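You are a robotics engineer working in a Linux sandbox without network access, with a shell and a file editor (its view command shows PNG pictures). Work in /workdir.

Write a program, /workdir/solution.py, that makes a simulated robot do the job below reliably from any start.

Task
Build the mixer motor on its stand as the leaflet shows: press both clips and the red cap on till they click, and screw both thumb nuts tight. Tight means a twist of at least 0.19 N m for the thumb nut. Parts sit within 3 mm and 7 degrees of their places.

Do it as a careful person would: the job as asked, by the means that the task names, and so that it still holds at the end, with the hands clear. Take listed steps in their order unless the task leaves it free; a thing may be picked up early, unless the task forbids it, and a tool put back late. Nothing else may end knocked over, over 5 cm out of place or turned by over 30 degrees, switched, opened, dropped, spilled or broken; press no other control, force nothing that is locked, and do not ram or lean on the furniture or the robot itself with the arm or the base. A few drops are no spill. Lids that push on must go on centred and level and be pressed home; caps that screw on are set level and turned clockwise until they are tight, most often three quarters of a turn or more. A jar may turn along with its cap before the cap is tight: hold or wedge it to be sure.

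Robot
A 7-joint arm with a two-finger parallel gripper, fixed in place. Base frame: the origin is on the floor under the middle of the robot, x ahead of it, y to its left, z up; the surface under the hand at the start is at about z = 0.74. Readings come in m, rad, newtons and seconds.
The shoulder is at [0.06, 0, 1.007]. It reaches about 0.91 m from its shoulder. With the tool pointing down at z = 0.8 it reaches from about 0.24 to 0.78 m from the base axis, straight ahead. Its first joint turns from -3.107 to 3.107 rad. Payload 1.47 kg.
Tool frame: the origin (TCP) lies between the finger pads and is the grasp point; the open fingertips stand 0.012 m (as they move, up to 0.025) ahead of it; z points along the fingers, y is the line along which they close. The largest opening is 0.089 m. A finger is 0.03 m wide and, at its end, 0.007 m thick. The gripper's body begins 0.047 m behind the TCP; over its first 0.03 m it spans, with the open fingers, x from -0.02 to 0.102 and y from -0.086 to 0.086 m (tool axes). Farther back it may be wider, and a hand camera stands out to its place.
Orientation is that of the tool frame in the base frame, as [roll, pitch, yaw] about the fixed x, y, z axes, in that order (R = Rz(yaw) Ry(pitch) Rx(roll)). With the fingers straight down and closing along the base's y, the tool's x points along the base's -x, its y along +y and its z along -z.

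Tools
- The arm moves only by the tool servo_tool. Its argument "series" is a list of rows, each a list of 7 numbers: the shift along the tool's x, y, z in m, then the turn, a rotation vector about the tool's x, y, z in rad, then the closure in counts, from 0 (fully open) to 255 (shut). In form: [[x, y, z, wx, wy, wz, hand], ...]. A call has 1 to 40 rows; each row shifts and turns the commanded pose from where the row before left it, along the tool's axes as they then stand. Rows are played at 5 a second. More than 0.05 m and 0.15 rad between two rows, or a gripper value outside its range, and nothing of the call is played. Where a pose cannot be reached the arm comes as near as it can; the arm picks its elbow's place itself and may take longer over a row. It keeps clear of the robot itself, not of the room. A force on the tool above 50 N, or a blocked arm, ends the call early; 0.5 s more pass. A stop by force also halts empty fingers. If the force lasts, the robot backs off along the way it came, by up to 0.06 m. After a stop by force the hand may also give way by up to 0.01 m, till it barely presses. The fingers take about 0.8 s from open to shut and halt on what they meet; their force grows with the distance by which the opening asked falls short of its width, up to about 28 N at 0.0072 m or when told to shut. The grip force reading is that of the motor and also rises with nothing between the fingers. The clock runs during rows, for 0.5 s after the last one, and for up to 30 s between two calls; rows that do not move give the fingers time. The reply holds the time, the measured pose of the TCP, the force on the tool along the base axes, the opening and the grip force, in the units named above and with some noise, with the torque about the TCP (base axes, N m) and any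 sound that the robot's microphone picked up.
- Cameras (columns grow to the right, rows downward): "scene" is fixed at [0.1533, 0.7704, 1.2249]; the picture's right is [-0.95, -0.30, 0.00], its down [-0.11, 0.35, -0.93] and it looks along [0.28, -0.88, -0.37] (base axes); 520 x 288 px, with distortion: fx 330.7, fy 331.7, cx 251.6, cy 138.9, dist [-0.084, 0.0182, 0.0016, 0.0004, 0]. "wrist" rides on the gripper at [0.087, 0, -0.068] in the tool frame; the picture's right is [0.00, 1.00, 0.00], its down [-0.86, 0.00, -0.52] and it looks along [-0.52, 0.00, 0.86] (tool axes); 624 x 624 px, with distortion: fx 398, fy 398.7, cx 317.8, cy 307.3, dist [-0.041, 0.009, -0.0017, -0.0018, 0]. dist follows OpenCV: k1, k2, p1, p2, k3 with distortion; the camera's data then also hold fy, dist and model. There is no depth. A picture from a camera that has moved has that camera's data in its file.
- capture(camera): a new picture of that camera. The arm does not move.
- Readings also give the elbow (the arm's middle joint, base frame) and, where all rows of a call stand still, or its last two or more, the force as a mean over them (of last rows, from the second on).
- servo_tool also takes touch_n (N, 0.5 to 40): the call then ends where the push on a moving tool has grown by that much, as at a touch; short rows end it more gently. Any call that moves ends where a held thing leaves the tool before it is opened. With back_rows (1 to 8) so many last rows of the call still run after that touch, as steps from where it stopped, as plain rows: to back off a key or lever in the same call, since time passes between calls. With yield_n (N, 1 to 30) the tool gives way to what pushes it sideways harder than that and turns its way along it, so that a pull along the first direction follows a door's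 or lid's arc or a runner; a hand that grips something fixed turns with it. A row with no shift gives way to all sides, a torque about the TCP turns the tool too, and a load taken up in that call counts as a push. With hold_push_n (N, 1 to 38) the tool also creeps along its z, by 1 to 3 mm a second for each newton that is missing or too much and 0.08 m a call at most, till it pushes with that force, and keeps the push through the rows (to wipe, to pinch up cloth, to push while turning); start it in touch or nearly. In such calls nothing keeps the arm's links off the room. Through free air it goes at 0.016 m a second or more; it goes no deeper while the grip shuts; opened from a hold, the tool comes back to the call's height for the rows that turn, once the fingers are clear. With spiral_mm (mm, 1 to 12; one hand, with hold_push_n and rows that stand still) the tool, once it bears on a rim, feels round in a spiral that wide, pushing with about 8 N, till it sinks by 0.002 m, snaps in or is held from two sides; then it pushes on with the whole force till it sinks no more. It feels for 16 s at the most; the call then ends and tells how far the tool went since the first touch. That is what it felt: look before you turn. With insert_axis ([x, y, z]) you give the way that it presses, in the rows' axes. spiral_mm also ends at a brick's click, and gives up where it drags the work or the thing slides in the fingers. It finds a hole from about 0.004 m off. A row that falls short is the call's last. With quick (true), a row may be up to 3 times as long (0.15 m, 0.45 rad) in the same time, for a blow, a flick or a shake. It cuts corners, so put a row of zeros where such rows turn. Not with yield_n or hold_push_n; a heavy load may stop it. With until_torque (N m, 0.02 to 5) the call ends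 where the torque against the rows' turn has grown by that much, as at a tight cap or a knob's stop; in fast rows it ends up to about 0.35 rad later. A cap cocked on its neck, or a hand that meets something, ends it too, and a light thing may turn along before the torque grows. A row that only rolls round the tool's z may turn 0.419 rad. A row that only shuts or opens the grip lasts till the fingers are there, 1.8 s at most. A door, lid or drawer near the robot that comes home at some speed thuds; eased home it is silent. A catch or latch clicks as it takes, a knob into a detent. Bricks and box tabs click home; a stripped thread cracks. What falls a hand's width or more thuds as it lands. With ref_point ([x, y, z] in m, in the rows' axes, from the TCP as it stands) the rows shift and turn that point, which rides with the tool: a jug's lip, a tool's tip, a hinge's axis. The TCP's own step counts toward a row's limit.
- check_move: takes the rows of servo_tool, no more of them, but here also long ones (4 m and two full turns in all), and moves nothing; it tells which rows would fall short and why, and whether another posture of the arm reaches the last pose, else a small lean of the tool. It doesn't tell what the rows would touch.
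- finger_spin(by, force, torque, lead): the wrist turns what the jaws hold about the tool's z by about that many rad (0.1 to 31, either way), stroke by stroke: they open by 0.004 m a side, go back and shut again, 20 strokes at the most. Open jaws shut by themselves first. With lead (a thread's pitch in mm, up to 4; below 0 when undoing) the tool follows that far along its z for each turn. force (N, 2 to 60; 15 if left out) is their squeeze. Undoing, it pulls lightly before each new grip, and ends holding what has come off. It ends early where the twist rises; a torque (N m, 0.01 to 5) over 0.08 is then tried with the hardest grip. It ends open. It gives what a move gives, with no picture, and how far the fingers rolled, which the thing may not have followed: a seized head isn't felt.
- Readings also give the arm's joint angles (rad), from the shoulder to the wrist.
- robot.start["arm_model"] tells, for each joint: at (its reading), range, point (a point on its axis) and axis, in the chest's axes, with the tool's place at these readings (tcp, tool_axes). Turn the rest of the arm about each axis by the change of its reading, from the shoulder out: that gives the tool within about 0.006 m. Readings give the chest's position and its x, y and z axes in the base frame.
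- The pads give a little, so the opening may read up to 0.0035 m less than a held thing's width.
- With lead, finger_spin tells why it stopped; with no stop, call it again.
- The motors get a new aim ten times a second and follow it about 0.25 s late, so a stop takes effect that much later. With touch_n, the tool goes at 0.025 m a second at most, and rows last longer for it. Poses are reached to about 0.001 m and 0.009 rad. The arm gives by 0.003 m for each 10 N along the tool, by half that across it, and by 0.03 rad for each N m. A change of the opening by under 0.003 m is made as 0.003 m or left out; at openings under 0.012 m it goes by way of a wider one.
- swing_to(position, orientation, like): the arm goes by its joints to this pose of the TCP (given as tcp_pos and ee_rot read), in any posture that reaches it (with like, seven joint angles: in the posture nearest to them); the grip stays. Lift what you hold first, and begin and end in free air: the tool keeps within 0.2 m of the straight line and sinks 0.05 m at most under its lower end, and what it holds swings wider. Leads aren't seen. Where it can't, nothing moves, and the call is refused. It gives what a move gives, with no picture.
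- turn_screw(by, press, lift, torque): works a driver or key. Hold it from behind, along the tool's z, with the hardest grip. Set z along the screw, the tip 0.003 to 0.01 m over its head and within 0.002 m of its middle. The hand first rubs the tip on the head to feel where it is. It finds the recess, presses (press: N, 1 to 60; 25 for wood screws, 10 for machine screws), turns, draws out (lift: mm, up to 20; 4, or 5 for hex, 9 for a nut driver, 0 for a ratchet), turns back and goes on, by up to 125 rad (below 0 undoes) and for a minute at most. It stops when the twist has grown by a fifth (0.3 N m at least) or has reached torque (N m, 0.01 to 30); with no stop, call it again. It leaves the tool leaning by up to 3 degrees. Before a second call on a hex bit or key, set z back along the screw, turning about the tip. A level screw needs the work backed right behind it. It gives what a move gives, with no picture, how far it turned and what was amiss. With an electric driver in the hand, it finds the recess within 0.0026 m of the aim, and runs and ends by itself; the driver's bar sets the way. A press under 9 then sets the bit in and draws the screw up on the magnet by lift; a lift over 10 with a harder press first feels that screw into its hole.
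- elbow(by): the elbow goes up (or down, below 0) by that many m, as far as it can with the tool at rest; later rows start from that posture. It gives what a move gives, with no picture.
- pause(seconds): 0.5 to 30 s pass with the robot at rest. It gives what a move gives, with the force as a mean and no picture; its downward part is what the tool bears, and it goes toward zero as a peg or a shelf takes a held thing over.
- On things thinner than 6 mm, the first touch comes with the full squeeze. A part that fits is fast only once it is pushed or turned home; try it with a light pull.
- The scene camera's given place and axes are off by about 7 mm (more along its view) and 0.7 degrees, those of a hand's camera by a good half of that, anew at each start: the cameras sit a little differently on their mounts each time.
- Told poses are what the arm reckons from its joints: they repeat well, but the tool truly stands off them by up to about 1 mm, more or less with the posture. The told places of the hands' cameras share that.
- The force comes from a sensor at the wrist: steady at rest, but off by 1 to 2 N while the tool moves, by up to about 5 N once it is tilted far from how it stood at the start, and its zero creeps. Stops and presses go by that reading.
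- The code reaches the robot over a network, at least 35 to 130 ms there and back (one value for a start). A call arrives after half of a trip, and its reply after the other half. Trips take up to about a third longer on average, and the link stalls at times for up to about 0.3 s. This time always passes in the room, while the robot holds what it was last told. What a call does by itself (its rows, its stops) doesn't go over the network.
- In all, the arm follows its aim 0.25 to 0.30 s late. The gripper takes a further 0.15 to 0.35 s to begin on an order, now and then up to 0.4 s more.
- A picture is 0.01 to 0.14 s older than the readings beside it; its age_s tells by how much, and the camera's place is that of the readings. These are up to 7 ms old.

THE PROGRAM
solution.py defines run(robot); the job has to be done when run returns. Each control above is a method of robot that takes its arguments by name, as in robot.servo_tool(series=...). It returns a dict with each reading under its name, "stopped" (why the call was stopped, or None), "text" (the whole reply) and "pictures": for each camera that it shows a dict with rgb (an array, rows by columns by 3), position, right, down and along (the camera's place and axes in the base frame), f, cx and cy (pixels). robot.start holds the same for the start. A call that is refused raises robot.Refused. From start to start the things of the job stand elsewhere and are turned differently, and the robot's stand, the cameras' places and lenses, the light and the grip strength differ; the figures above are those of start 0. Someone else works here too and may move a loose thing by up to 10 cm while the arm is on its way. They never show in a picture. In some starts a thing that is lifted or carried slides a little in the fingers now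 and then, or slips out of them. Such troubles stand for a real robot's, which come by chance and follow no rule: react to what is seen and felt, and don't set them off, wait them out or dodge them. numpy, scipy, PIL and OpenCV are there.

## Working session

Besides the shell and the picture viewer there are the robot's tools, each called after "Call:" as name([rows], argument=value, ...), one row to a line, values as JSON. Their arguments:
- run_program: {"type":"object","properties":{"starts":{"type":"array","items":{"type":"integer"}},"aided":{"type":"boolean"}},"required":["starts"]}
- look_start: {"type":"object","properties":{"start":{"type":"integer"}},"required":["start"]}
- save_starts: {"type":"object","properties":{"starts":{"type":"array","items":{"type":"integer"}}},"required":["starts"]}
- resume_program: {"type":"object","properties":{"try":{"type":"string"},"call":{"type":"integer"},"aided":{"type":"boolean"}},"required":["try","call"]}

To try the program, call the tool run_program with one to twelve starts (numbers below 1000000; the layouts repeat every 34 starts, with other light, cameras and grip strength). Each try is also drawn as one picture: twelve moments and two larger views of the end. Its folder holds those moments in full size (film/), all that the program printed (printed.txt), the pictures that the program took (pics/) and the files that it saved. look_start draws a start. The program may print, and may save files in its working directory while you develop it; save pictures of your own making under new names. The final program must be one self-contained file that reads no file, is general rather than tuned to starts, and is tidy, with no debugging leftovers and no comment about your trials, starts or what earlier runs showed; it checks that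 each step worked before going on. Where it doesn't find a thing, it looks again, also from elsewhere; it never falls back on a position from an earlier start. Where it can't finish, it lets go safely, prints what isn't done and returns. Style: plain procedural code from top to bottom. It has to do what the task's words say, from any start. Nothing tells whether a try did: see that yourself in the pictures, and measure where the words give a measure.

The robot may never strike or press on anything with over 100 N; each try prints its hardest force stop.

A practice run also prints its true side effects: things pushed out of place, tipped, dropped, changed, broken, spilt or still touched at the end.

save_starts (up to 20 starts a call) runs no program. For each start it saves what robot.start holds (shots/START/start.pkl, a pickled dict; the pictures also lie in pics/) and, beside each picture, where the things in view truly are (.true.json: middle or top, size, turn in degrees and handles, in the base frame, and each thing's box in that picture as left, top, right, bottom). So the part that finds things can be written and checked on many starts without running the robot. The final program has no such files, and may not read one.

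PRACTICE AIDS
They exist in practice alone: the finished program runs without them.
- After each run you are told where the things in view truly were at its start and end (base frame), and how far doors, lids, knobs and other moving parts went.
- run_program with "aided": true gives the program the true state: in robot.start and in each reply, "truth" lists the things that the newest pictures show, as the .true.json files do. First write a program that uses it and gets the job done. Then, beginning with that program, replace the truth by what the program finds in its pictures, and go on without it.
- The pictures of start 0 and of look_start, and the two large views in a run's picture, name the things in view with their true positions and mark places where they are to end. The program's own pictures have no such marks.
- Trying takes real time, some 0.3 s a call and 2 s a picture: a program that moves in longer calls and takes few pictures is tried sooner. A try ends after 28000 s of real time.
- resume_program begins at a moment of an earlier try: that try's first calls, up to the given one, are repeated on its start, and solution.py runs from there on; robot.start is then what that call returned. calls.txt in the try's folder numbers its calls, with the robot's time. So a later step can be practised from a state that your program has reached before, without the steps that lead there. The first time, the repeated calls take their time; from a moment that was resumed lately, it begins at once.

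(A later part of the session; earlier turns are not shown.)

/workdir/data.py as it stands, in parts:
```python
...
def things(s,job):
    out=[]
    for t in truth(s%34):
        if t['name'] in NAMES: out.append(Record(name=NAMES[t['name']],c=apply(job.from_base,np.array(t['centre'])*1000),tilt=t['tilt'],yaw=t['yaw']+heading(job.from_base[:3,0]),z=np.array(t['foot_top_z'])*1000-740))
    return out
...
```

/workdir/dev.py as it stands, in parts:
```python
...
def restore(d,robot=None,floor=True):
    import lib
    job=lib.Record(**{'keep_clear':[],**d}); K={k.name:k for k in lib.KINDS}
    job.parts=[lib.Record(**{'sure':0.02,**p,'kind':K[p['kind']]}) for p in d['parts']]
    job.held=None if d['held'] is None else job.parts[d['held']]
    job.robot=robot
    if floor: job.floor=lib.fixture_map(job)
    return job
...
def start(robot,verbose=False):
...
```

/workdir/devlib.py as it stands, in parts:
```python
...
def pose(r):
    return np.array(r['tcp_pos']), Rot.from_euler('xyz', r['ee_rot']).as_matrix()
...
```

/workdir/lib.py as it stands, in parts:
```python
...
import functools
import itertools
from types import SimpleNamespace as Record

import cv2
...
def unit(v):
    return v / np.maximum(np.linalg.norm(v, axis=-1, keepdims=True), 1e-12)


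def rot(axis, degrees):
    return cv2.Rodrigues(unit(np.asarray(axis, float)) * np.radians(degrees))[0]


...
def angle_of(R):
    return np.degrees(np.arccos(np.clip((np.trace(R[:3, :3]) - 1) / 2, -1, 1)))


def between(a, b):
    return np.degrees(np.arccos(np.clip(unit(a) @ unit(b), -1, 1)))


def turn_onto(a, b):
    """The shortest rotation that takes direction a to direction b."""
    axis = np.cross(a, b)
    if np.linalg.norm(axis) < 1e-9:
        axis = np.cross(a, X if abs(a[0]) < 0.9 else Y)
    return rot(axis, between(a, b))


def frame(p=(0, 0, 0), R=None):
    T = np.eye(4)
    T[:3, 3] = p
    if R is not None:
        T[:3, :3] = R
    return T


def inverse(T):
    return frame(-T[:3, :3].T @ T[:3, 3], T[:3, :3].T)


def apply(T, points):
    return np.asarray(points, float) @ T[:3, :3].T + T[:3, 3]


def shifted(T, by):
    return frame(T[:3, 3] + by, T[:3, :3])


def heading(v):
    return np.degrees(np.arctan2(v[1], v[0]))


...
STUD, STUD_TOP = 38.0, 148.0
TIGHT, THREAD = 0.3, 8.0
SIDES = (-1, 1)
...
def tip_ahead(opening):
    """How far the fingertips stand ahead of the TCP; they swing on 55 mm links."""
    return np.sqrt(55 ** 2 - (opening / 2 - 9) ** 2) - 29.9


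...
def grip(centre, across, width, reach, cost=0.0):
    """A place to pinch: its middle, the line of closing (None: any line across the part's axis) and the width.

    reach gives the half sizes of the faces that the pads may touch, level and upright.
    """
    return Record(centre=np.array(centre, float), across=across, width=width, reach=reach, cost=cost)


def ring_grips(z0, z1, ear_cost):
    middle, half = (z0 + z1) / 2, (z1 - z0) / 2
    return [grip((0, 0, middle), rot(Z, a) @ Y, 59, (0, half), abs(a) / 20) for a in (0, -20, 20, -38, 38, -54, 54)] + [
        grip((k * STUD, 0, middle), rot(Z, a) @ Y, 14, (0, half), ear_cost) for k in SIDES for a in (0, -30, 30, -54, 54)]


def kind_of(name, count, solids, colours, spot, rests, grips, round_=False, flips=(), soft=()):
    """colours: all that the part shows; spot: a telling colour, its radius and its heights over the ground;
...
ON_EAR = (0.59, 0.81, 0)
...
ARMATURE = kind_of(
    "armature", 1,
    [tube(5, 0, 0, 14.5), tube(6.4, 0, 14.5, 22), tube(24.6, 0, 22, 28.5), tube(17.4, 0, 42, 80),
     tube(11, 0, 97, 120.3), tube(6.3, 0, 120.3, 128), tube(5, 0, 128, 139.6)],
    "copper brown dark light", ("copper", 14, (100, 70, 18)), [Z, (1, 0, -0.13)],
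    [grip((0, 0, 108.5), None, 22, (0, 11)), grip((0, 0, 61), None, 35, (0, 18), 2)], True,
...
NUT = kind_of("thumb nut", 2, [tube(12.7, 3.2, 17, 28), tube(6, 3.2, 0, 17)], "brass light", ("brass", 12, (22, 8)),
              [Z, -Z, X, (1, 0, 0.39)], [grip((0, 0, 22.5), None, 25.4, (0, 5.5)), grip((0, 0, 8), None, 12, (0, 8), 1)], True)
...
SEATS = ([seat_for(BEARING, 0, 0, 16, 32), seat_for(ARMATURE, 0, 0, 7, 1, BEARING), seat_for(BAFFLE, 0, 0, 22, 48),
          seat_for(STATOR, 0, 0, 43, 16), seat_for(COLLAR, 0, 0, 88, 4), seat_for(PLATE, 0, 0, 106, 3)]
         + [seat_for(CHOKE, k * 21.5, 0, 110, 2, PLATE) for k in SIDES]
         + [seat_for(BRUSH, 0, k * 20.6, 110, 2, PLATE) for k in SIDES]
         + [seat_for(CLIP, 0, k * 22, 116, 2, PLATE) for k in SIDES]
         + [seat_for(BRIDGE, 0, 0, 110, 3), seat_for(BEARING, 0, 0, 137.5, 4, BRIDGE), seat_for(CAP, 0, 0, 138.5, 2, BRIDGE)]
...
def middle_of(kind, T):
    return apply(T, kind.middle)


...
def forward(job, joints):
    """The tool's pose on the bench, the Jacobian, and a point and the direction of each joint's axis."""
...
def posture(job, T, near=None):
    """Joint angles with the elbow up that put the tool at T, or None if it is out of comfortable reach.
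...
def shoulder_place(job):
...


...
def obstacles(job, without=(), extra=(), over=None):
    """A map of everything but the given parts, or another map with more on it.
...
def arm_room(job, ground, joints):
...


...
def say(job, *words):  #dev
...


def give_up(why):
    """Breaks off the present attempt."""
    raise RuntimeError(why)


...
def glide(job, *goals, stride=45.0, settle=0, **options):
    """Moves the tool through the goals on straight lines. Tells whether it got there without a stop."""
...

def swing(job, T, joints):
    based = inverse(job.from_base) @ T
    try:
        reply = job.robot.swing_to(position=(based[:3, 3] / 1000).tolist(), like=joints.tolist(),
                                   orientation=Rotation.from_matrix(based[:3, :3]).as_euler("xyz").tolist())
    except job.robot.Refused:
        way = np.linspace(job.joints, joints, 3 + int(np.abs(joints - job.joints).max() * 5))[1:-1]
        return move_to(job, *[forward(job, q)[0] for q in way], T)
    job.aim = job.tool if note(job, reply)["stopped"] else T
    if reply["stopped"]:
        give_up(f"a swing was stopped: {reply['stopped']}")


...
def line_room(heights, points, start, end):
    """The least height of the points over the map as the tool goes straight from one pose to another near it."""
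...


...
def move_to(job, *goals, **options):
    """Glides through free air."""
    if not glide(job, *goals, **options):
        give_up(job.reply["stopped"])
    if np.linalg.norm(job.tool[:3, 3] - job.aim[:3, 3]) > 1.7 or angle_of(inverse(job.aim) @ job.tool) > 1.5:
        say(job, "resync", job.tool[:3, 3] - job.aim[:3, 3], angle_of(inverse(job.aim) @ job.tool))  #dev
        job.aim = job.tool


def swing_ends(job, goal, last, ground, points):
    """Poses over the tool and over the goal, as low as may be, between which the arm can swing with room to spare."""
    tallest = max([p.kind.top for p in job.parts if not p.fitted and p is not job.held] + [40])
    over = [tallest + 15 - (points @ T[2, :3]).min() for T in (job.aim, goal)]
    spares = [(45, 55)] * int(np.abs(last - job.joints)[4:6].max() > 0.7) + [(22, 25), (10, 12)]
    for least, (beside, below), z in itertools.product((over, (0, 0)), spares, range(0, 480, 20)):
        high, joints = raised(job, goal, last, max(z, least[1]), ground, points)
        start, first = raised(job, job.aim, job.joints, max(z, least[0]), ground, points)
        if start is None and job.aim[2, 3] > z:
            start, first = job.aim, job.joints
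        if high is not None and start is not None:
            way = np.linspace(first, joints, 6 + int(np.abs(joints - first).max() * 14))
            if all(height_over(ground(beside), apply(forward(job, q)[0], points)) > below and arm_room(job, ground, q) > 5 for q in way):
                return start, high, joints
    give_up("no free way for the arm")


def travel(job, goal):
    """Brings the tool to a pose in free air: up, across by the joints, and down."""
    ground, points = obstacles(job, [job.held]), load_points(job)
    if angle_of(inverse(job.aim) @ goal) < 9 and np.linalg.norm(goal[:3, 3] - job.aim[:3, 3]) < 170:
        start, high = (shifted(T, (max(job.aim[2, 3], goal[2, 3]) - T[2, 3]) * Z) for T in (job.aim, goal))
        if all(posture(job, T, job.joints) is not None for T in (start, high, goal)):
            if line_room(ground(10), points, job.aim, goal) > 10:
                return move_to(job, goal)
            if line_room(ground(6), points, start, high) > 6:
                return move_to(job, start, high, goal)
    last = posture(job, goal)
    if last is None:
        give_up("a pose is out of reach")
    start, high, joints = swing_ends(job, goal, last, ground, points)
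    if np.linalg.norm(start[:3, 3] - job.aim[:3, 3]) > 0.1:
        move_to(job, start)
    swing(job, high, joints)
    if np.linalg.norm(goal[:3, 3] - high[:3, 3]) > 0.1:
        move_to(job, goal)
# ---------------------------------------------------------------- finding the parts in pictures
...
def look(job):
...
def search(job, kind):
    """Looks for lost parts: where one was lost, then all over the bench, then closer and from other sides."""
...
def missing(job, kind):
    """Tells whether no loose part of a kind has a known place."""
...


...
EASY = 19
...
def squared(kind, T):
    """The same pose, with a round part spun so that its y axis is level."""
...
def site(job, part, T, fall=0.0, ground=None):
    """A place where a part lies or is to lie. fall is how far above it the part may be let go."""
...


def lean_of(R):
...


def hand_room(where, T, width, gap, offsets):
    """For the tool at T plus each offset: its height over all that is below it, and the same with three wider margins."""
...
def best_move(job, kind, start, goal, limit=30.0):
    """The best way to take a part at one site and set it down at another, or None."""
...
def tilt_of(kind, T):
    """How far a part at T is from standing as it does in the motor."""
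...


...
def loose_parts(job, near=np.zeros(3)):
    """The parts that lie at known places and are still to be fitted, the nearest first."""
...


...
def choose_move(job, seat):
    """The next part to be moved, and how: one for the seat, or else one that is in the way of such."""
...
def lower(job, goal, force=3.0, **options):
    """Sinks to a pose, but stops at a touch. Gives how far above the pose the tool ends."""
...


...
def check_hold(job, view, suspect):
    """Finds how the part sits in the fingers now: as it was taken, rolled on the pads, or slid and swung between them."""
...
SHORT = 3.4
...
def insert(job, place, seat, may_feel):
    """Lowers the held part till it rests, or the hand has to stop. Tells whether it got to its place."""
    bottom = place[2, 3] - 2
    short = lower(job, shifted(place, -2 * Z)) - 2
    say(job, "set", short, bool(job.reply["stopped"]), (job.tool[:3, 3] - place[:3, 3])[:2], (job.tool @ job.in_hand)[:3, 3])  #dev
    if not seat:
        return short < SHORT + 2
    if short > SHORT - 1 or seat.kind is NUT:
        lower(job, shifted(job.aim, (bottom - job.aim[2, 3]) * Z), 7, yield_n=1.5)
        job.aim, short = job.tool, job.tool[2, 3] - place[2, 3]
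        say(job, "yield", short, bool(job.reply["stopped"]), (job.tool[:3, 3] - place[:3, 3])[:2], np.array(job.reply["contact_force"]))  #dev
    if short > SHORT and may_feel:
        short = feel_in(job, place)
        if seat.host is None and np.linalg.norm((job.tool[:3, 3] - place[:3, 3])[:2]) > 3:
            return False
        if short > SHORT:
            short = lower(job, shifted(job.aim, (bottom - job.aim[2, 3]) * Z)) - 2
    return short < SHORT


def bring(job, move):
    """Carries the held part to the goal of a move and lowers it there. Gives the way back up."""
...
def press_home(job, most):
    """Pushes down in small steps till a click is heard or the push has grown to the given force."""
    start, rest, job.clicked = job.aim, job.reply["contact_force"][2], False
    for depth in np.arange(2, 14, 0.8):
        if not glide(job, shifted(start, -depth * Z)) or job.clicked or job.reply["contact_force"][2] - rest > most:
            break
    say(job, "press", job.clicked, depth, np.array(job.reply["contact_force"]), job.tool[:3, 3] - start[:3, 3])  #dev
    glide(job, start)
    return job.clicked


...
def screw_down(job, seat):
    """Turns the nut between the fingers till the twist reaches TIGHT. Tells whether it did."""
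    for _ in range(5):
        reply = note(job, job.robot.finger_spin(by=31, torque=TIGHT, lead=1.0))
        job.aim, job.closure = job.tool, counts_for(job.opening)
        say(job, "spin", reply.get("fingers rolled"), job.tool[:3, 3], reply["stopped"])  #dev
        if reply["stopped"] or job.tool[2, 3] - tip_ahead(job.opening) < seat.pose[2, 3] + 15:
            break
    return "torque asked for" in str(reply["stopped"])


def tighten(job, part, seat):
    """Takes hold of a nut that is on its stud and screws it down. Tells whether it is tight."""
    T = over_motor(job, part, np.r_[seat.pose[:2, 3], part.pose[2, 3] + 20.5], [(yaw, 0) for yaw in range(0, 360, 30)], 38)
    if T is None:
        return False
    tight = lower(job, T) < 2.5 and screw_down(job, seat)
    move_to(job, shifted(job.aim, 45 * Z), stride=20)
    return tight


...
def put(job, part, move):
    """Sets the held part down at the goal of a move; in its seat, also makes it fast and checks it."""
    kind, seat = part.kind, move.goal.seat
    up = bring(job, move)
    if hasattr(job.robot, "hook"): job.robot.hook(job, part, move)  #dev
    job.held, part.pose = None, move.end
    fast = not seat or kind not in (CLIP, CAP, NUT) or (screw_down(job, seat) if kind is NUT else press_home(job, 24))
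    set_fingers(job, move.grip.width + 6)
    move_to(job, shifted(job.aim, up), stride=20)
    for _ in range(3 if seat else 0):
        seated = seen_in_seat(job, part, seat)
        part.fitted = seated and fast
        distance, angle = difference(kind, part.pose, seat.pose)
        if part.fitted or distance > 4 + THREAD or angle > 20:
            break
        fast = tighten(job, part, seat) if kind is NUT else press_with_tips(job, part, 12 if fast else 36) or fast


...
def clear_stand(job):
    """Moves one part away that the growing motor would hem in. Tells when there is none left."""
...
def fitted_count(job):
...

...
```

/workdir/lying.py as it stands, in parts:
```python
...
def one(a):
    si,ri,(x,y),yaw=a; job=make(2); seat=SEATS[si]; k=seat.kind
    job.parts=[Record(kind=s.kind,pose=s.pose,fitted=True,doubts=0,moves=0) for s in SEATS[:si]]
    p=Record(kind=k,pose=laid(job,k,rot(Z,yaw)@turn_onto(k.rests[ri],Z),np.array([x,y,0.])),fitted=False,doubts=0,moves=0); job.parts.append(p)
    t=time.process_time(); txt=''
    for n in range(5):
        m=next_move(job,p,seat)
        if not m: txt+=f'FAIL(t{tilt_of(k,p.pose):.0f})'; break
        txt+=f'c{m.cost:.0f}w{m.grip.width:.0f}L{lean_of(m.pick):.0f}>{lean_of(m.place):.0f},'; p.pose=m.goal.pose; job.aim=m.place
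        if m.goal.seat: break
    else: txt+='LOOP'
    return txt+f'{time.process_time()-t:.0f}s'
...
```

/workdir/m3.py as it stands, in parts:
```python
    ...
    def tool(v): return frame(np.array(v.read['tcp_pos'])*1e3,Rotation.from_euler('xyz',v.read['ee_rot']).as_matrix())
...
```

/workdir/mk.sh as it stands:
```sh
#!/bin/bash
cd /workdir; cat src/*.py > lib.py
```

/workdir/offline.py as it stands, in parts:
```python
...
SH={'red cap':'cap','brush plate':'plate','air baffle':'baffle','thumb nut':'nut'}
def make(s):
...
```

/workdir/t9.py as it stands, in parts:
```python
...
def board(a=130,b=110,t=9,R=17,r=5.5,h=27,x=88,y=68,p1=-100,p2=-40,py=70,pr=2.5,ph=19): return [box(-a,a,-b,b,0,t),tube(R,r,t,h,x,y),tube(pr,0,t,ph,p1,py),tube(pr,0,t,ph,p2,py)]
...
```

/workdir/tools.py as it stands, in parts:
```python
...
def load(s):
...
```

```bash
cd /workdir && python - <<'E'
import re
def sub(f,a,b,n=1):
    s=open(f).read(); assert s.count(a)>=1,(f,a); assert n!=1 or s.count(a)==1,(f,a,s.count(a)); open(f,'w').write(s.replace(a,b))
f='src/40_arm.py'
sub(f,'''    """Glides through free air."""
    if not glide(job, *goals, **options):
        give_up(job.reply["stopped"])
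    if np.linalg.norm(job.tool[:3, 3] - job.aim[:3, 3]) > 1.7 or angle_of(inverse(job.aim) @ job.tool) > 1.5:
        say(job, "resync", job.tool[:3, 3] - job.aim[:3, 3], angle_of(inverse(job.aim) @ job.tool))  #dev
        job.aim = job.tool
''','''    """Glides through free air."""
    if not glide(job, *goals, **options):
        bumped(job)
    if astray(job, 1.2):
        glide(job, job.aim, settle=1)
    if astray(job, 1.7):
        say(job, "resync", job.tool[:3, 3] - job.aim[:3, 3], angle_of(inverse(job.aim) @ job.tool))  #dev
        job.aim = job.tool


def clear_height(job, T, points):
    """The height from which on the tool, turned as at T, passes over any loose part."""
    tallest = max([p.kind.top for p in job.parts if not p.fitted and p is not job.held] + [40])
    return tallest + 15 - (points @ T[2, :3]).min()


def descend(job, goal, points):
    """Goes straight to a pose, gently for as far as a part that someone has moved might be in the way."""
    share = (job.aim[2, 3] + 5 - clear_height(job, goal, points)) / max(job.aim[2, 3] - goal[2, 3], 1)
    if share >= 1:
        return move_to(job, goal)
    if share > 0.2:
        move_to(job, shifted(job.aim, share * (goal[:3, 3] - job.aim[:3, 3])))
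    move_to(job, goal, touch_n=8)
''')
sub(f,'''def swing(job, T, joints):''','''def bumped(job):
    """Breaks off after a stop that was not expected, and notes where to look."""
    job.lost_at.append(job.tool[:3, 3] * (1, 1, 0))
    give_up(f"a move was stopped: {job.reply['stopped']}")


def astray(job, by):
    return np.linalg.norm(job.tool[:3, 3] - job.aim[:3, 3]) > by or angle_of(inverse(job.aim) @ job.tool) > 1.5


def swing(job, T, joints):''')
sub(f,'''        give_up(f"a swing was stopped: {reply['stopped']}")''','''        bumped(job)''')
sub(f,'''    tallest = max([p.kind.top for p in job.parts if not p.fitted and p is not job.held] + [40])
    over = [tallest + 15 - (points @ T[2, :3]).min() for T in (job.aim, goal)]
''','''    over = [clear_height(job, T, points) for T in (job.aim, goal)]
''')
sub(f,'''                return move_to(job, goal)
            if line_room(ground(6), points, start, high) > 6:
                return move_to(job, start, high, goal)''','''                return descend(job, goal, points)
            if line_room(ground(6), points, start, high) > 6:
                move_to(job, start, high)
                return descend(job, goal, points)''')
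sub(f,'''    if np.linalg.norm(goal[:3, 3] - high[:3, 3]) > 0.1:
        move_to(job, goal)''','''    if np.linalg.norm(goal[:3, 3] - high[:3, 3]) > 0.1:
        descend(job, goal, points)''')
f='src/70_handle.py'
sub(f,'''    start, rest, job.clicked = job.aim, job.reply["contact_force"][2], False
    for depth in np.arange(2, 14, 0.8):
        if not glide(job, shifted(start, -depth * Z)) or job.clicked or job.reply["contact_force"][2] - rest > most:
            break''','''    start, rest = job.aim, job.reply["contact_force"][2]
    for depth in np.arange(2, 28, 0.8):
        if job.clicked or job.reply["contact_force"][2] - rest > most or not glide(job, shifted(start, -depth * Z)):
            break''')
sub(f,'''    """Turns the nut between the fingers till the twist reaches TIGHT. Tells whether it did."""''','''    """Turns the nut between the fingers till it is tight. Gives the twist that it took."""''')
sub(f,'''    return "torque asked for" in str(reply["stopped"])
''','''    slips_at = re.search(r"([0-9.]+) N m", str(reply["stopped"]))
    return TIGHT if "torque asked for" in str(reply["stopped"]) else float(slips_at[1]) if slips_at else 0.0
''')
sub(f,"tight = lower(job, T) < 2.5 and screw_down(job, seat)","tight = lower(job, T) < 2.5 and screw_down(job, seat) >= TIGHT_ENOUGH")
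sub(f,"    return short < SHORT\n\n\ndef bring","    return short < SHORT or job.clicked\n\n\ndef bring")
sub('src/20_models.py',"TIGHT, THREAD = 0.3, 8.0","TIGHT, TIGHT_ENOUGH, THREAD = 0.3, 0.22, 8.0")
sub('src/10_geometry.py',"import itertools\n","import itertools\nimport re\n")
sub(f,'''    kind, seat = part.kind, move.goal.seat
    up = bring(job, move)''','''    kind, seat, job.clicked = part.kind, move.goal.seat, False
    up = bring(job, move)''')
sub(f,"(screw_down(job, seat) if kind is NUT else press_home(job, 24))","(screw_down(job, seat) >= TIGHT if kind is NUT else press_home(job, 24))")
E
./mk.sh
cat > offline2.py <<'E'
"""whole planning with perfect perception, incl. pre-clear"""
from offline import *
import lib
def sim(job,V=False):
    out=[]; t0=time.process_time()
    def shift(job,p,m):
        done=m.goal.seat is not None
        if V or not done or m.cost>14: out.append(f'{SH.get(p.kind.name,p.kind.name)}'+('' if done else '>rest')+f'({m.cost:.0f} w{m.grip.width:.0f}{"R" if getattr(m,"rough",0) else ""} L{lean_of(m.pick):.0f}>{lean_of(m.place):.0f}'+(f' t{tilt_of(p.kind,p.pose):.0f}>{tilt_of(p.kind,m.end):.0f}' if tilt_of(p.kind,p.pose)>5 else '')+')')
        p.pose=m.end; job.aim=m.place; p.fitted=done
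    lib.shift_part=shift; job.lost_at=[]; job.keep_clear=[]
    if not fitted_count(job):
        for _ in range(12):
            if clear_stand(job): break
        out.append('|')
    for n,seat in enumerate(SEATS):
        job.keep_clear=[]
        if fitted_count(job)>n: continue
        for _ in range(6):
            if fitted_count(job)==n and not missing(job,seat.kind):
                try: shift(job,*choose_move(job,seat))
                except RuntimeError as e: break
        if fitted_count(job)==n:
            P=[p for p in job.parts if p.kind is seat.kind and not p.fitted and p.pose is not None]
            if P: p=P[0]; out.append(f'FAIL {p.kind.name} at {middle_of(p.kind,p.pose).round()} t{tilt_of(p.kind,p.pose):.0f}')
            else: p=Record(kind=seat.kind,moves=0,doubts=0); job.parts.append(p)
            p.pose=seat.pose; p.fitted=True
    return ' '.join(out)+f' [{time.process_time()-t0:.0f}s]'
def one(s):
    if s.isdigit(): job=make(int(s))
    else:
        import dev; job=dev.restore(pickle.load(open(s,'rb'))[1])
    return f'{s}: '+sim(job,V)
if __name__=='__main__':
    from multiprocessing import Pool
    for o in Pool(2).imap(one,[a for a in sys.argv[1:] if a!='-v'] or map(str,range(34))): print(o,flush=True)
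E
export OMP_NUM_THREADS=1; time python offline2.py 2 3 4 9 16 19 24 25 26 27 28 29 30 31 32 33 runs/020_start11/cp_12.pkl 2>&1 | cut -c1-420
```

```text
2: | brush>rest(4 w17 L20>20) [16s]
3: | nut>rest(4 w25 L20>20) nut>rest(3 w25 L20>20) [22s]
4: | nut>rest(1 w25 L10>10) [19s]
9: | nut>rest(2 w25 L10>10) [18s]
16: | FAIL brush at [-82.  -2.   4.] t90 [21s]
19: brush>rest(8 w8 L0>0) | bearing(17 w26 L50>50) FAIL choke at [-104.  -35.    5.] t90 nut>rest(15 w12 L60>30 t180>90) nut>rest(11 w25 L50>40 t90>0) [25s]
24: | nut>rest(4 w25 L25>25) [17s]
25: nut>rest(1 w25 L0>0) | bearing(18 w26 L50>50) brush>rest(17 w17 L50>40 t90>0) [32s]
26: | choke>rest(20 w11 L55>35 t90>0) nut>rest(15 w12 L50>40 t180>90) nut>rest(11 w25 L50>40 t90>0) [35s]
27: | brush>rest(3 w17 L10>10) [16s]
28: | [18s]
29: nut>rest(14 w25 L10>50 t150>90) | FAIL brush at [-204.  195.    8.] t0 nut>rest(11 w25 L40>50 t90>0) [17s]
30: bearing>rest(6 w26 L10>10) | choke>rest(5 w11 L0>0 t90>90) choke(16 w11 L60>30 t90>0) clip>rest(28 w13 L45>45 t180>90) clip>rest(14 w13 L55>35 t90>0) [28s]
31: | choke(19 w11 L45>45) FAIL choke at [-100.  -86.    5.] t90 FAIL brush at [-324.   91.    4.] t90 [23s]
32: | choke>rest(6 w11 L0>0 t90>90) choke(16 w11 L60>30 t90>0) [24s]
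33: | nut>rest(2 w25 L10>10) [14s]
runs/020_start11/cp_12.pkl: FAIL bridge at [357. 131.  16.] t0 [12s]
real	3m3.980s
user	5m58.455s
sys	0m0.491s
```

```bash
cd /workdir && cat > t31.py <<'E'
import sys,pickle,dev; from why import *
job=dev.restore(pickle.load(open(sys.argv[1],'rb'))[1])
print('leaflet',job.leaflet[:3,3].round(),round(heading(job.leaflet[:3,0])),'shoulder',shoulder_place(job).round())
for p in job.parts:
    if p.kind.name==sys.argv[2] and not p.fitted and p.pose is not None: print('yaw',round(heading(p.pose[:3,0]))); why(job,p)
print([(p.kind.name,middle_of(p.kind,p.pose).round().tolist()) for p in loose_parts(job)])
E
export OMP_NUM_THREADS=1; python t31.py runs/020_start11/cp_12.pkl bridge
```

```text
leaflet [81. 89.  6.] 2 shoulder [-233. -512.  267.]
yaw 17
bridge [357. 131.  16.] outward 47
(34, (0.0, 0.0, 28.0), -163)        .  .  .  .  .  j  j  j  j  j  j  j  j  .  .  .  .
(34, (0.0, 0.0, 28.0), 17)          j  j  j  j  j  j  j  j  .  .  .  .  .  .  .  .  .
(34, (0.0, 0.0, 28.0), -141)        .  .  .  .  j  j  j  j  j  j  j  j  j  j  j  .  .
(34, (0.0, 0.0, 28.0), 39)          j  j  j  j  j  j  j  j  j  .  .  .  .  .  .  .  .
(34, (0.0, 0.0, 28.0), 175)         .  .  .  .  .  .  j  j  j  j  j  j  .  .  .  .  .
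(34, (0.0, 0.0, 28.0), -5)          .  j  j  j  j  j  j  j  .  .  .  .  .  .  .  .  .
(34, (0.0, 0.0, 28.0), -130)        .  .  .  .  .  j  j  j  j  j  j  j  j  j  j  j  .
(34, (0.0, 0.0, 28.0), 50)          j  j  j  j  j  j  j  j  .  .  .  .  .  .  .  .  .
(34, (0.0, 0.0, 28.0), 164)         .  .  .  .  .  .  .  .  j  j  j  j  .  .  .  .  .
(34, (0.0, 0.0, 28.0), -16)         .  j  j  j  j  j  j  j  .  .  .  .  .  .  .  .  .
(34, (0.0, 0.0, 28.0), -118)        .  .  .  .  .  .  j  j  j  j  j  j  j  j  .  .  .
(34, (0.0, 0.0, 28.0), 62)          j  j  j  j  j  j  j  .  .  .  .  .  .  .  .  .  .
(34, (0.0, 0.0, 28.0), 152)         .  .  .  .  .  .  .  .  j  j  j  j  j  .  .  .  .
(34, (0.0, 0.0, 28.0), -28)         j  j  j  j  j  j  j  j  .  .  .  .  .  .  .  .  .
(14, (38.0, 0.0, 14.0), -133)       .  .  .  .  .  .  .  .  j  .  .  .  .  .  .  .  .
(14, (-38.0, 0.0, 14.0), -163)      .  .  .  .  .  .  .  j  j  j  j  j  j  j  .  .  .
(14, (-38.0, 0.0, 14.0), 17)        j  j  j  j  j  j  .  .  .  .  .  .  .  .  .  .  .
(14, (38.0, 0.0, 14.0), -163)       .  .  .  j  j  j  j  j  j  .  .  .  .  .  .  .  .
(14, (38.0, 0.0, 14.0), 17)         .  .  .  .  .  .  j  j  j  j  j  .  .  .  .  .  .
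(14, (38.0, 0.0, 14.0), 167)        .  .  .  .  .  .  .  j  .  .  .  .  .  .  .  .  .
[('bearing', [-6.0, -116.0, 5.0]), ('thumb nut', [-85.0, -89.0, 14.0]), ('red cap', [-287.0, 18.0, 16.0]), ('thumb nut', [-303.0, -85.0, 24.0]), ('bridge', [357.0, 131.0, 16.0])]
```

```bash
cd /workdir && cat > t32.py <<'E'
import sys,pickle,dev; from why import *
job=dev.restore(pickle.load(open('runs/020_start11/cp_12.pkl','rb'))[1])
p=[p for p in job.parts if p.kind is BRIDGE][0]
w=site(job,p,p.pose)
c=apply(p.pose,(-38,0,18)); print(c, job.arm.limits[3])
for h in range(30,100,8):
  row=''
  for flip in (0,1):
    for lean in (30,35,40,45,50,55,60,65):
        R=rot(Z,h+180)@rot(Y,lean)@DOWN@rot(Z,180*flip)
        T=frame(c-(tip_ahead(14)-4)*R[:,2],R)
        q=posture(job,T)
        room=hand_room(w,T,14,8,np.zeros(3))[0]
        row+=('j' if q is None else 'u' if posture(job,shifted(T,70*Z),q) is None else 'Y' if arm_room(job,w.full,q)>0 else 'a')+f'{room:<4.0f}'
    row+=' | '
  print(h,row, R[:,2].round(2))
E
export OMP_NUM_THREADS=1; python t32.py
```

```text
[320.30347517 119.76238122  17.64864564] [-0.05236  3.15905]
30 j-73 Y-72 Y-71 Y-73 Y-74 Y-76 j-79 j-81  | j-73 Y-72 Y-71 Y-73 Y-74 Y-76 j-79 j-81  |  [ 0.78  0.45 -0.42]
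38 Y-61 Y-58 Y-57 Y-55 Y-56 Y-57 u-60 j-63  | Y-61 Y-58 Y-57 Y-55 Y-56 Y-57 u-60 a-63  |  [ 0.71  0.56 -0.42]
46 Y-45 Y-42 Y-40 Y-39 j-40 u-42 Y-44 a-46  | Y-45 Y-42 Y-40 Y-39 j-40 a-42 j-44 j-47  |  [ 0.63  0.65 -0.42]
54 Y-32 Y-30 Y-31 Y-32 j-33 j-34 Y-36 Y-39  | Y-32 Y-30 Y-31 Y-32 j-33 j-34 j-36 j-47  |  [ 0.53  0.73 -0.42]
62 Y-25 Y-24 Y-24 Y-25 Y-26 Y-27 j-29 Y-30  | Y-25 Y-24 Y-24 Y-25 Y-26 Y-27 j-36 Y-47  |  [ 0.43  0.8  -0.42]
70 j-16 Y-18 Y-17 Y-18 Y-18 Y-19 j-20 j-24  | j-16 Y-18 Y-17 Y-18 Y-18 Y-25 j-36 j-47  |  [ 0.31  0.85 -0.42]
78 j-16 Y-15 Y-15 Y-15 Y-15 Y-15 Y-16 j-18  | j-16 Y-15 Y-15 Y-15 Y-15 Y-25 Y-36 j-47  |  [ 0.19  0.89 -0.42]
86 j-18 j-18 Y-18 Y-17 Y-17 Y-19 Y-20 Y-23  | j-18 j-18 Y-18 Y-17 Y-17 Y-25 Y-36 Y-47  |  [ 0.06  0.9  -0.42]
94 j-19 j-21 j-21 j-21 j-21 Y-22 Y-24 Y-25  | j-19 j-21 j-21 j-21 j-21 Y-25 Y-36 Y-47  |  [-0.06  0.9  -0.42]
```

```bash
cd /workdir && cat > t33.py <<'E'
import sys,pickle,dev; from why import *
job=dev.restore(pickle.load(open('runs/020_start11/cp_12.pkl','rb'))[1])
for q4 in (2.3,2.5,2.6,2.7,2.8,2.9,3.0,3.1):
    T,J,P,A=forward(job,np.array([0,0.5,0,q4,0,0.9,0])); print(q4,np.linalg.norm(P[5]-P[1]).round(1),end='; ')
print(job.arm.limits.round(2).tolist())
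p=[p for p in job.parts if p.kind is BRIDGE][0]
w=site(job,p,p.pose); c=apply(p.pose,(-38,0,18))
for h in (70,78,86):
    row=''
    for lean in (30,35,40,45,50,55,60):
        R=rot(Z,h+180)@rot(Y,lean)@DOWN
        T=frame(c-(tip_ahead(14)-4)*R[:,2],R); q=posture(job,T)
        row+=f'{lean}:'+('j' if q is None else f'q4={q[3]:.2f},q5={q[4]:.1f},q6={q[5]:.1f}')+str([round(float(hand_room(w,T,14,g,np.zeros(3))[0])) for g in (11,15,20)])+' '
    print(h,row)
E
export OMP_NUM_THREADS=1; python t33.py
```

```text
2.3 379.9; 2.5 326.1; 2.6 298.1; 2.7 269.5; 2.8 240.3; 2.9 210.8; 3.0 181.0; 3.1 151.3; [[-3.05, 3.05], [-2.02, 2.06], [-3.05, 3.05], [-0.05, 3.16], [-3.05, 3.05], [-1.66, 3.11], [-3.05, 3.05]]
70 30:j[-24, -42, -57] 35:q4=0.76,q5=0.4,q6=0.6[-23, -45, -56] 40:q4=0.90,q5=0.7,q6=0.4[-23, -46, -56] 45:q4=0.96,q5=0.9,q6=0.3[-23, -47, -56] 50:q4=0.98,q5=1.2,q6=0.3[-22, -49, -55] 55:q4=0.99,q5=1.5,q6=0.3[-24, -50, -55] 60:j[-25, -50, -55] 
78 30:j[-20, -38, -59] 35:q4=0.57,q5=0.5,q6=0.7[-20, -40, -57] 40:q4=0.77,q5=0.7,q6=0.6[-19, -40, -55] 45:q4=0.87,q5=0.9,q6=0.5[-18, -41, -53] 50:q4=0.92,q5=1.2,q6=0.5[-17, -43, -50] 55:q4=0.94,q5=1.4,q6=0.5[-18, -45, -49] 60:q4=0.97,q5=1.6,q6=0.5[-18, -46, -48] 
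86 30:j[-20, -31, -54] 35:j[-20, -31, -51] 40:q4=0.50,q5=0.7,q6=0.8[-20, -31, -49] 45:q4=0.70,q5=0.9,q6=0.7[-20, -34, -46] 50:q4=0.78,q5=1.1,q6=0.6[-22, -36, -43] 55:q4=0.83,q5=1.3,q6=0.6[-22, -37, -42] 60:q4=0.86,q5=1.4,q6=0.7[-24, -39, -40] 
```

```bash
cd /workdir && cat > ed.py <<'E'
def sub(f,a,b,n=1):
    f='/workdir/src/'+[x for x in sorted(__import__('os').listdir('/workdir/src')) if x.startswith(f)][0]
    s=open(f).read(); assert s.count(a)>=1,(f,a); assert n!=1 or s.count(a)==1,(f,a,s.count(a)); open(f,'w').write(s.replace(a,b))
E
python - <<'E'
from ed import sub
f='20'
sub(f,'''def grip(centre, across, width, reach, cost=0.0):
    """A place to pinch: its middle, the line of closing (None: any line across the part's axis) and the width.

    reach gives the half sizes of the faces that the pads may touch, level and upright.
    """
    return Record(centre=np.array(centre, float), across=across, width=width, reach=reach, cost=cost)
''','''def grip(centre, across, width, reach, cost=0.0, up=Z, rough=False):
    """A place to pinch: its middle, the line of closing (None: any line across the part's axis) and the width.

    reach gives the half sizes of the faces that the pads may touch, across and along the direction up.
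    In a rough grip the part may turn as the fingers shut.
    """
    return Record(centre=np.array(centre, float), across=across, width=width, reach=reach, cost=cost, up=up, rough=rough)
''')
sub(f,'''def ring_grips(z0, z1, ear_cost):
    middle, half = (z0 + z1) / 2, (z1 - z0) / 2
    return [grip((0, 0, middle), rot(Z, a) @ Y, 59, (0, half), abs(a) / 20) for a in (0, -20, 20, -38, 38, -54, 54)] + [
        grip((k * STUD, 0, middle), rot(Z, a) @ Y, 14, (0, half), ear_cost) for k in SIDES for a in (0, -30, 30, -54, 54)]
''','''def ring_grips(z0, z1, light):
    """Across the ring, over the ends of an ear and, if the part is light, across an ear."""
    middle, half = (z0 + z1) / 2, (z1 - z0) / 2
    return ([grip((0, 0, middle), rot(Z, a) @ Y, 59, (0, half), abs(a) / 20) for a in (0, -20, 20, -38, 38, -54, 54)]
            + [grip((k * STUD, 0, middle), Z, z1 - z0, (4, 4), 6, Y) for k in SIDES]
            + [grip((k * STUD, 0, middle), rot(Z, a) @ Y, 14, (0, half), 4) for k in SIDES for a in (0, -30, 30, -54, 54) if light])
''')
sub(f,'''def kind_of(name, count, solids, colours, spot, rests, grips, round_=False, flips=(), soft=()):
    """colours: all that the part shows; spot: a telling colour, its radius and its heights over the ground;
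    rests: the part's directions that may point up as it lies; flips: half turns that leave it the same."""''','''def kind_of(name, count, solids, colours, spot, rests, grips, round_=False, flips=(), soft=(), poised=()):
    """colours: all that the part shows; spot: a telling colour, its radius and its heights over the ground;
    rests: the part's directions that may point up as it lies; poised: such from which it tips the right way when let go;
    flips: half turns that leave it the same."""''')
sub(f,'''    return Record(name=name, count=count, model=model, top=top, skin=skin,
                  radius=radius, middle=middle[:3, 3], anchor=Z * (top / 2 if top < 100 else 100), colours=colours.split(), spot=spot, grips=grips, round=round_, turns={},
                  rests=[unit(np.array(up, float)) for up in rests],
''','''    return Record(name=name, count=count, model=model, top=top, skin=skin, radius=radius, middle=middle[:3, 3],
                  anchor=Z * (top / 2 if top < 100 else 100), colours=colours.split(), spot=spot, grips=grips, round=round_, turns={},
                  rests=[unit(np.array(up, float)) for up in rests], poised=[unit(np.array(up, float)) for up in poised],
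''')
sub(f,"ON_EAR = (0.59, 0.81, 0)\n","RING_RESTS = [Z, (0.59, 0.81, 0), (0.31, 0.95, 0), Y]\n")
sub(f,"[Z, ON_EAR]","RING_RESTS",0)
sub(f,"ring_grips(0, 30, 4)","ring_grips(0, 30, True)")
sub(f,"ring_grips(0, 18, 4)","ring_grips(0, 18, True)")
sub(f,"ring_grips(9, 45, 0)[:7]","ring_grips(9, 45, False)")
sub(f,"for k in SIDES for a in (0, -30, 30)], flips=[Z])","for k in SIDES for a in (0, -30, 30)],\n    flips=[Z], poised=[(1, 0, 0.27)])")
sub(f,"[Z, -Z, (0, 1, -0.4)]","[Z, -Z, (0, 1, 0.45)]")
sub(f,"for k in SIDES for a in (0, -30, 30, -60, 60)], flips=[Z])","for k in SIDES for a in (0, -30, 30, -60, 60)]\n    + [grip((0, 0, 30.5), X, 34, (0, 2.5), 5)] + [grip((k * STUD, 0, 9), X, 14, (0, 9), 5) for k in SIDES],\n    flips=[Z], poised=[(0, 1, 0.15)])")
f='60'
sub(f,'''def pinches(kind, T):
    """The ways to set the hand to a part at T with the line of closing level, the plainest first."""
    found = []
    for grip_ in kind.grips:''','''def rough_grips(kind, T):
    """Grips right across a small part at T in any direction; they serve to fetch it out of a corner."""
    up, skin, found = T[2, :3], kind.skin - kind.middle, []
    for angle in range(0, 180, 15) if kind.radius < 20 else ():
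        axes = turn_onto(Z, up) @ rot(Z, angle)
        low, high = (skin @ axes).min(0), (skin @ axes).max(0)
        width, beside, _ = high - low
        found.append(grip(kind.middle + axes @ (low + high) / 2 + up, axes[:, 0], width, (beside / 4, 0), 8 + width / 10, up, True))
    return found


def pinches(kind, T):
    """The ways to set the hand to a part at T with the line of closing level, the plainest first."""
    found = []
    for grip_ in kind.grips + rough_grips(kind, T):''')
sub(f,'''        face = np.array([u * grip_.reach[0] * np.cross(Z, pinch.line) + v * grip_.reach[1] * Z for v in np.linspace(-1, 1, 15)
                         for u in np.linspace(-1, 1, 7 if grip_.reach[0] else 1)]) @ to_tool.T + places[:, None]''','''        spans = np.array([np.cross(grip_.up, pinch.line), grip_.up]) * np.array(grip_.reach)[:, None]
        face = FACE_PLACES @ spans @ to_tool.T + places[:, None]''')
sub(f,"        bite = inward.max(1)\n","        bite = inward.min(1) if grip_.rough else inward.max(1)\n")
sub(f,"SIDEWAYS = ","FACE_PLACES = np.array(list(itertools.product(np.linspace(-1, 1, 7), np.linspace(-1, 1, 15))))\nSIDEWAYS = ")
sub(f,'''        turn = angle_of(job.aim[:3, :3].T @ pinch.R) / 150
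''','''        if pinch.grip.rough and (goal.seat or between(start.pose[2, :3], goal.pose[2, :3]) > 50):
            continue
        turn = angle_of(job.aim[:3, :3].T @ pinch.R) / 150
''')
sub(f,"between(start.pose[2, :3], goal.pose[2, :3]) > 50","not level.any()")
sub(f,'''    screwed = kind is NUT and goal.seat is not None
''','''    screwed, level = kind is NUT and goal.seat is not None, ends[:, 2, :3] @ start.pose[2, :3] > 0.7
''')
sub(f,"abs(turned[i, 2, 1]) > 0.3 or plain[i] + 1 > limit:","abs(turned[i, 2, 1]) > 0.3 or plain[i] + 1 > limit or pinch.grip.rough and not level[i]:")
sub(f,'''        if pinch.grip.rough and (goal.seat or not level.any()):''','''        if pinch.grip.rough and goal.seat:''')
sub(f,'''    rests = sorted((turn_onto(up, Z) for up in kind.rests if kind is not ARMATURE), key=lambda R: tilt_of(kind, frame(R=R)))
    for R in rests[:1 if upright_only else None]:
        if tilt_of(kind, frame(R=R)) < tilt_of(kind, T) + 30:''','''    rests = [(turn_onto(up, Z), steady) for ups, steady in ((kind.rests[:3], True), (kind.poised, False)) for up in ups]
    for R, steady in sorted(rests, key=lambda rest: round(tilt_of(kind, frame(R=rest[0]))))[kind is ARMATURE:1 if upright_only else None]:
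        if tilt_of(kind, frame(R=R)) < tilt_of(kind, T) + (30 if steady else -60):''')
sub(f,"(kind.rests[:3], True)","(kind.rests[:2 if kind.rests is None else None], True)")
sub(f,"(kind.rests[:2 if kind.rests is None else None], True)","(kind.rests, True)")
sub(f,"yield site(job, part, pose, 5.0, ground)","yield site(job, part, pose, 5.0, ground, steady)")
sub(f,"def site(job, part, T, fall=0.0, ground=None):","def site(job, part, T, fall=0.0, ground=None, steady=True):")
sub(f,'''    return Record(pose=squared(part.kind, T), fall=fall, seat=None, bare=bare, full=obstacles(job, extra=[(part.kind.model.solids, T)], over=bare),
                  rooms={}, postures={}, picks=None)''','''    return Record(pose=squared(part.kind, T), fall=fall, steady=steady, seat=None, rooms={}, postures={}, picks=None,
                  bare=bare, full=obstacles(job, extra=[(part.kind.model.solids, T)], over=bare))''')
sub(f,"    return move is None or move.cost > EASY - 3\n","    return move is None or move.cost > EASY - 3 or move.grip.rough\n")
sub(f,"        if move and (not goal or best_move(","        if move and (not goal or not rest.steady or best_move(")
f='70'
sub(f,"    if not width - 3 < job.opening < width + 1.5:","    if not (4 if move.grip.rough else width - 3) < job.opening < width + 1.5:")
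sub(f,'''        views = views[:1] + [look(job)]
        check_hold(job, views[-1], attempt > 0)
''','''        if not move.grip.rough:
            views = views[:1] + [look(job)]
            check_hold(job, views[-1], attempt > 0)
''')
sub(f,"    if not kind.round and not job.grip.reach[0]:","    if not kind.round and not job.grip.reach[0]:")
sub(f,'''    move_to(job, shifted(job.aim, up), stride=20)
    for _ in range(3 if seat else 0):''','''    move_to(job, shifted(job.aim, up), stride=20)
    if move.grip.rough or not move.goal.steady:
        job.lost_at.append(move.end[:3, 3] * (1, 1, 0))
        part.pose = None
    for _ in range(3 if seat else 0):''')
E
sed -i 's/getattr(m,"rough",0)/m.grip.rough/' offline2.py; sed -i 's/w{m.grip.width:.0f}L/w{m.grip.width:.0f}{"R" if m.grip.rough else ""}L/; s/p.pose=m.goal.pose; job.aim=m.place/p.pose=m.goal.pose if m.goal.steady else laid(job,k,turn_onto(m.end[:3,:3]@min([S[:3,:3]@u for u in k.rests for S in k.same if u[2]>0.2],key=lambda u:between(m.end[:3,:3]@u,Z)),Z)@m.end[:3,:3],m.end[:3,3]); job.aim=m.place/' lying.py
./mk.sh; export OMP_NUM_THREADS=1; time python offline2.py 16 19 29 31 runs/022_start19/cp_8.pkl runs/022_start23/cp_12.pkl 2>&1 | cut -c1-420
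```

```text
16: brush>rest(24 w20R L0>0 t90>90) | brush>rest(16 w17 L60>30 t90>0) [25s]
19: brush>rest(8 w8 L0>0) choke>rest(23 w20R L0>0 t90>90) | bearing(17 w26 L50>50) choke(16 w11 L60>30 t90>0) nut>rest(15 w12 L60>30 t180>90) nut>rest(11 w25 L50>40 t90>0) [32s]
29: nut>rest(14 w25 L10>50 t150>90) | FAIL brush at [-204.  195.    8.] t0 nut>rest(11 w25 L40>50 t90>0) [24s]
31: choke>rest(15 w18R L0>0 t90>90) | choke(16 w11 L60>30 t90>0) choke>rest(16 w11 L45>45) FAIL brush at [-324.   91.    4.] t90 [35s]
runs/022_start19/cp_8.pkl: FAIL brush at [ 6. 42. 14.] t0 nut>rest(15 w12 L50>40 t180>90) nut>rest(11 w25 L50>40 t90>0) [26s]
runs/022_start23/cp_12.pkl: bridge>rest(20 w14 L60>39 t180>81) bridge>rest(22 w34 L30>51 t81>0) [6s]
real	1m16.040s
user	2m27.553s
sys	0m0.381s
```

```bash
cd /workdir && cat > t31.py <<'E'
import sys,pickle,dev; from why import *; import offline
job=offline.make(int(sys.argv[1])) if sys.argv[1].isdigit() else dev.restore(pickle.load(open(sys.argv[1],'rb'))[1])
print('leaflet',job.leaflet[:3,3].round(),round(heading(job.leaflet[:3,0])),'board',job.board[:3,3].round(),round(heading(job.board[:3,0])),'shoulder',shoulder_place(job).round())
p=min([p for p in job.parts if p.kind.name==sys.argv[2] and not p.fitted and p.pose is not None],key=lambda p:np.linalg.norm(p.pose[:2,3]-np.array(sys.argv[3:5],float)))
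print('axes',p.pose[:3,:3].round(2).T.tolist()); why(job,p)
print([(q.kind.name,middle_of(q.kind,q.pose).round().tolist()) for q in loose_parts(job,p.pose[:3,3])[1:4]])
E
export OMP_NUM_THREADS=1; python t31.py runs/022_start19/cp_8.pkl brush 6 42 | cut -c1-150; python t31.py 29 brush -204 195| cut -c1-150;  python t31.py 31 brush -324 91| cut -c1-150; python - <<'E'
from data import *
import pickle
for s in (29,31):
    job=Record(from_base=None); T=pickle.load(open('tmp/ST.pkl','rb'))[s].copy(); T[2,3]=740; job.from_base=inverse(T)
    print(s,[(t.name,t.c.round().tolist(),round(t.yaw)) for t in things(s,job) if t.name not in ('nut','clip','choke','bearing','cap','plate','baffle','stator','collar','bridge','armature')])
E
```

```text
leaflet [20. 92.  7.] 0 board [-245.  -35.    0.] 0 shoulder [-183. -464.  266.]
axes [[0.7, 0.71, -0.0], [-0.71, 0.7, 0.0], [0.0, 0.0, 1.0]]
brush [ 6. 42. 14.] outward 70
[('clip', [-15.0, -175.0, 6.0]), ('thumb nut', [-218.0, -59.0, 23.0]), ('clip', [-159.0, -191.0, 7.0])]
leaflet [20. 92.  6.] 0 board [-245.  -35.    0.] 0 shoulder [-179. -464.  267.]
axes [[0.77, 0.64, 0.0], [-0.64, 0.77, 0.0], [0.0, 0.0, 1.0]]
brush [-204.  195.    8.] outward 92
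[('clip', [-186.0, 51.0, 16.0]), ('armature', [-354.0, 8.0, 79.0]), ('red cap', [-161.0, -49.0, 15.0])]
leaflet [20. 92.  6.] 0 board [-245.  -35.    0.] 0 shoulder [-183. -616.  267.]
axes [[-0.0, -0.0, -1.0], [0.63, -0.78, 0.0], [-0.78, -0.63, 0.0]]
brush [-324.   91.    4.] outward 101
(16.8, (0.0, 0.0, 8.0), 39)         .  j  .  j  .  j  .  .  .  .  .  .  .  .  .  .  .
(16.8, (0.0, 0.0, 8.0), -141)       .  .  .  .  .  .  .  j  .  j  .  j  .  .  .  .  .
(np.float64(22.25640646055102), (-1.0, 0.0, 8.0), 99)  .  .  .  .  .  .  j  .  .  .  .  .  .  .  .  .  .
(np.float64(22.25640646055102), (-1.0, 0.0, 8.0), -81)  .  .  .  .  .  .  j  .  .  .  .  .  .  .  .  .  .
(np.float64(23.19310242291876), (-1.0, 0.0, 8.0), 84)  .  .  .  .  .  .  j  .  .  .  .  .  .  .  .  .  .
(np.float64(23.19310242291876), (-1.0, 0.0, 8.0), -96)  .  .  .  .  .  .  j  .  .  .  .  .  .  .  .  .  .
[('clip', [-336.0, 8.0, 16.0]), ('bearing', [-266.0, -32.0, 13.0]), ('choke', [-214.0, 189.0, 9.0])]
29 [('brush', [-204.0, 195.0, 8.0], 40), ('brush', [-66.0, -174.0, 8.0], 53)]
31 [('brush', [-324.0, 91.0, 4.0], 219), ('brush', [-105.0, 56.0, 8.0], -119)]
```

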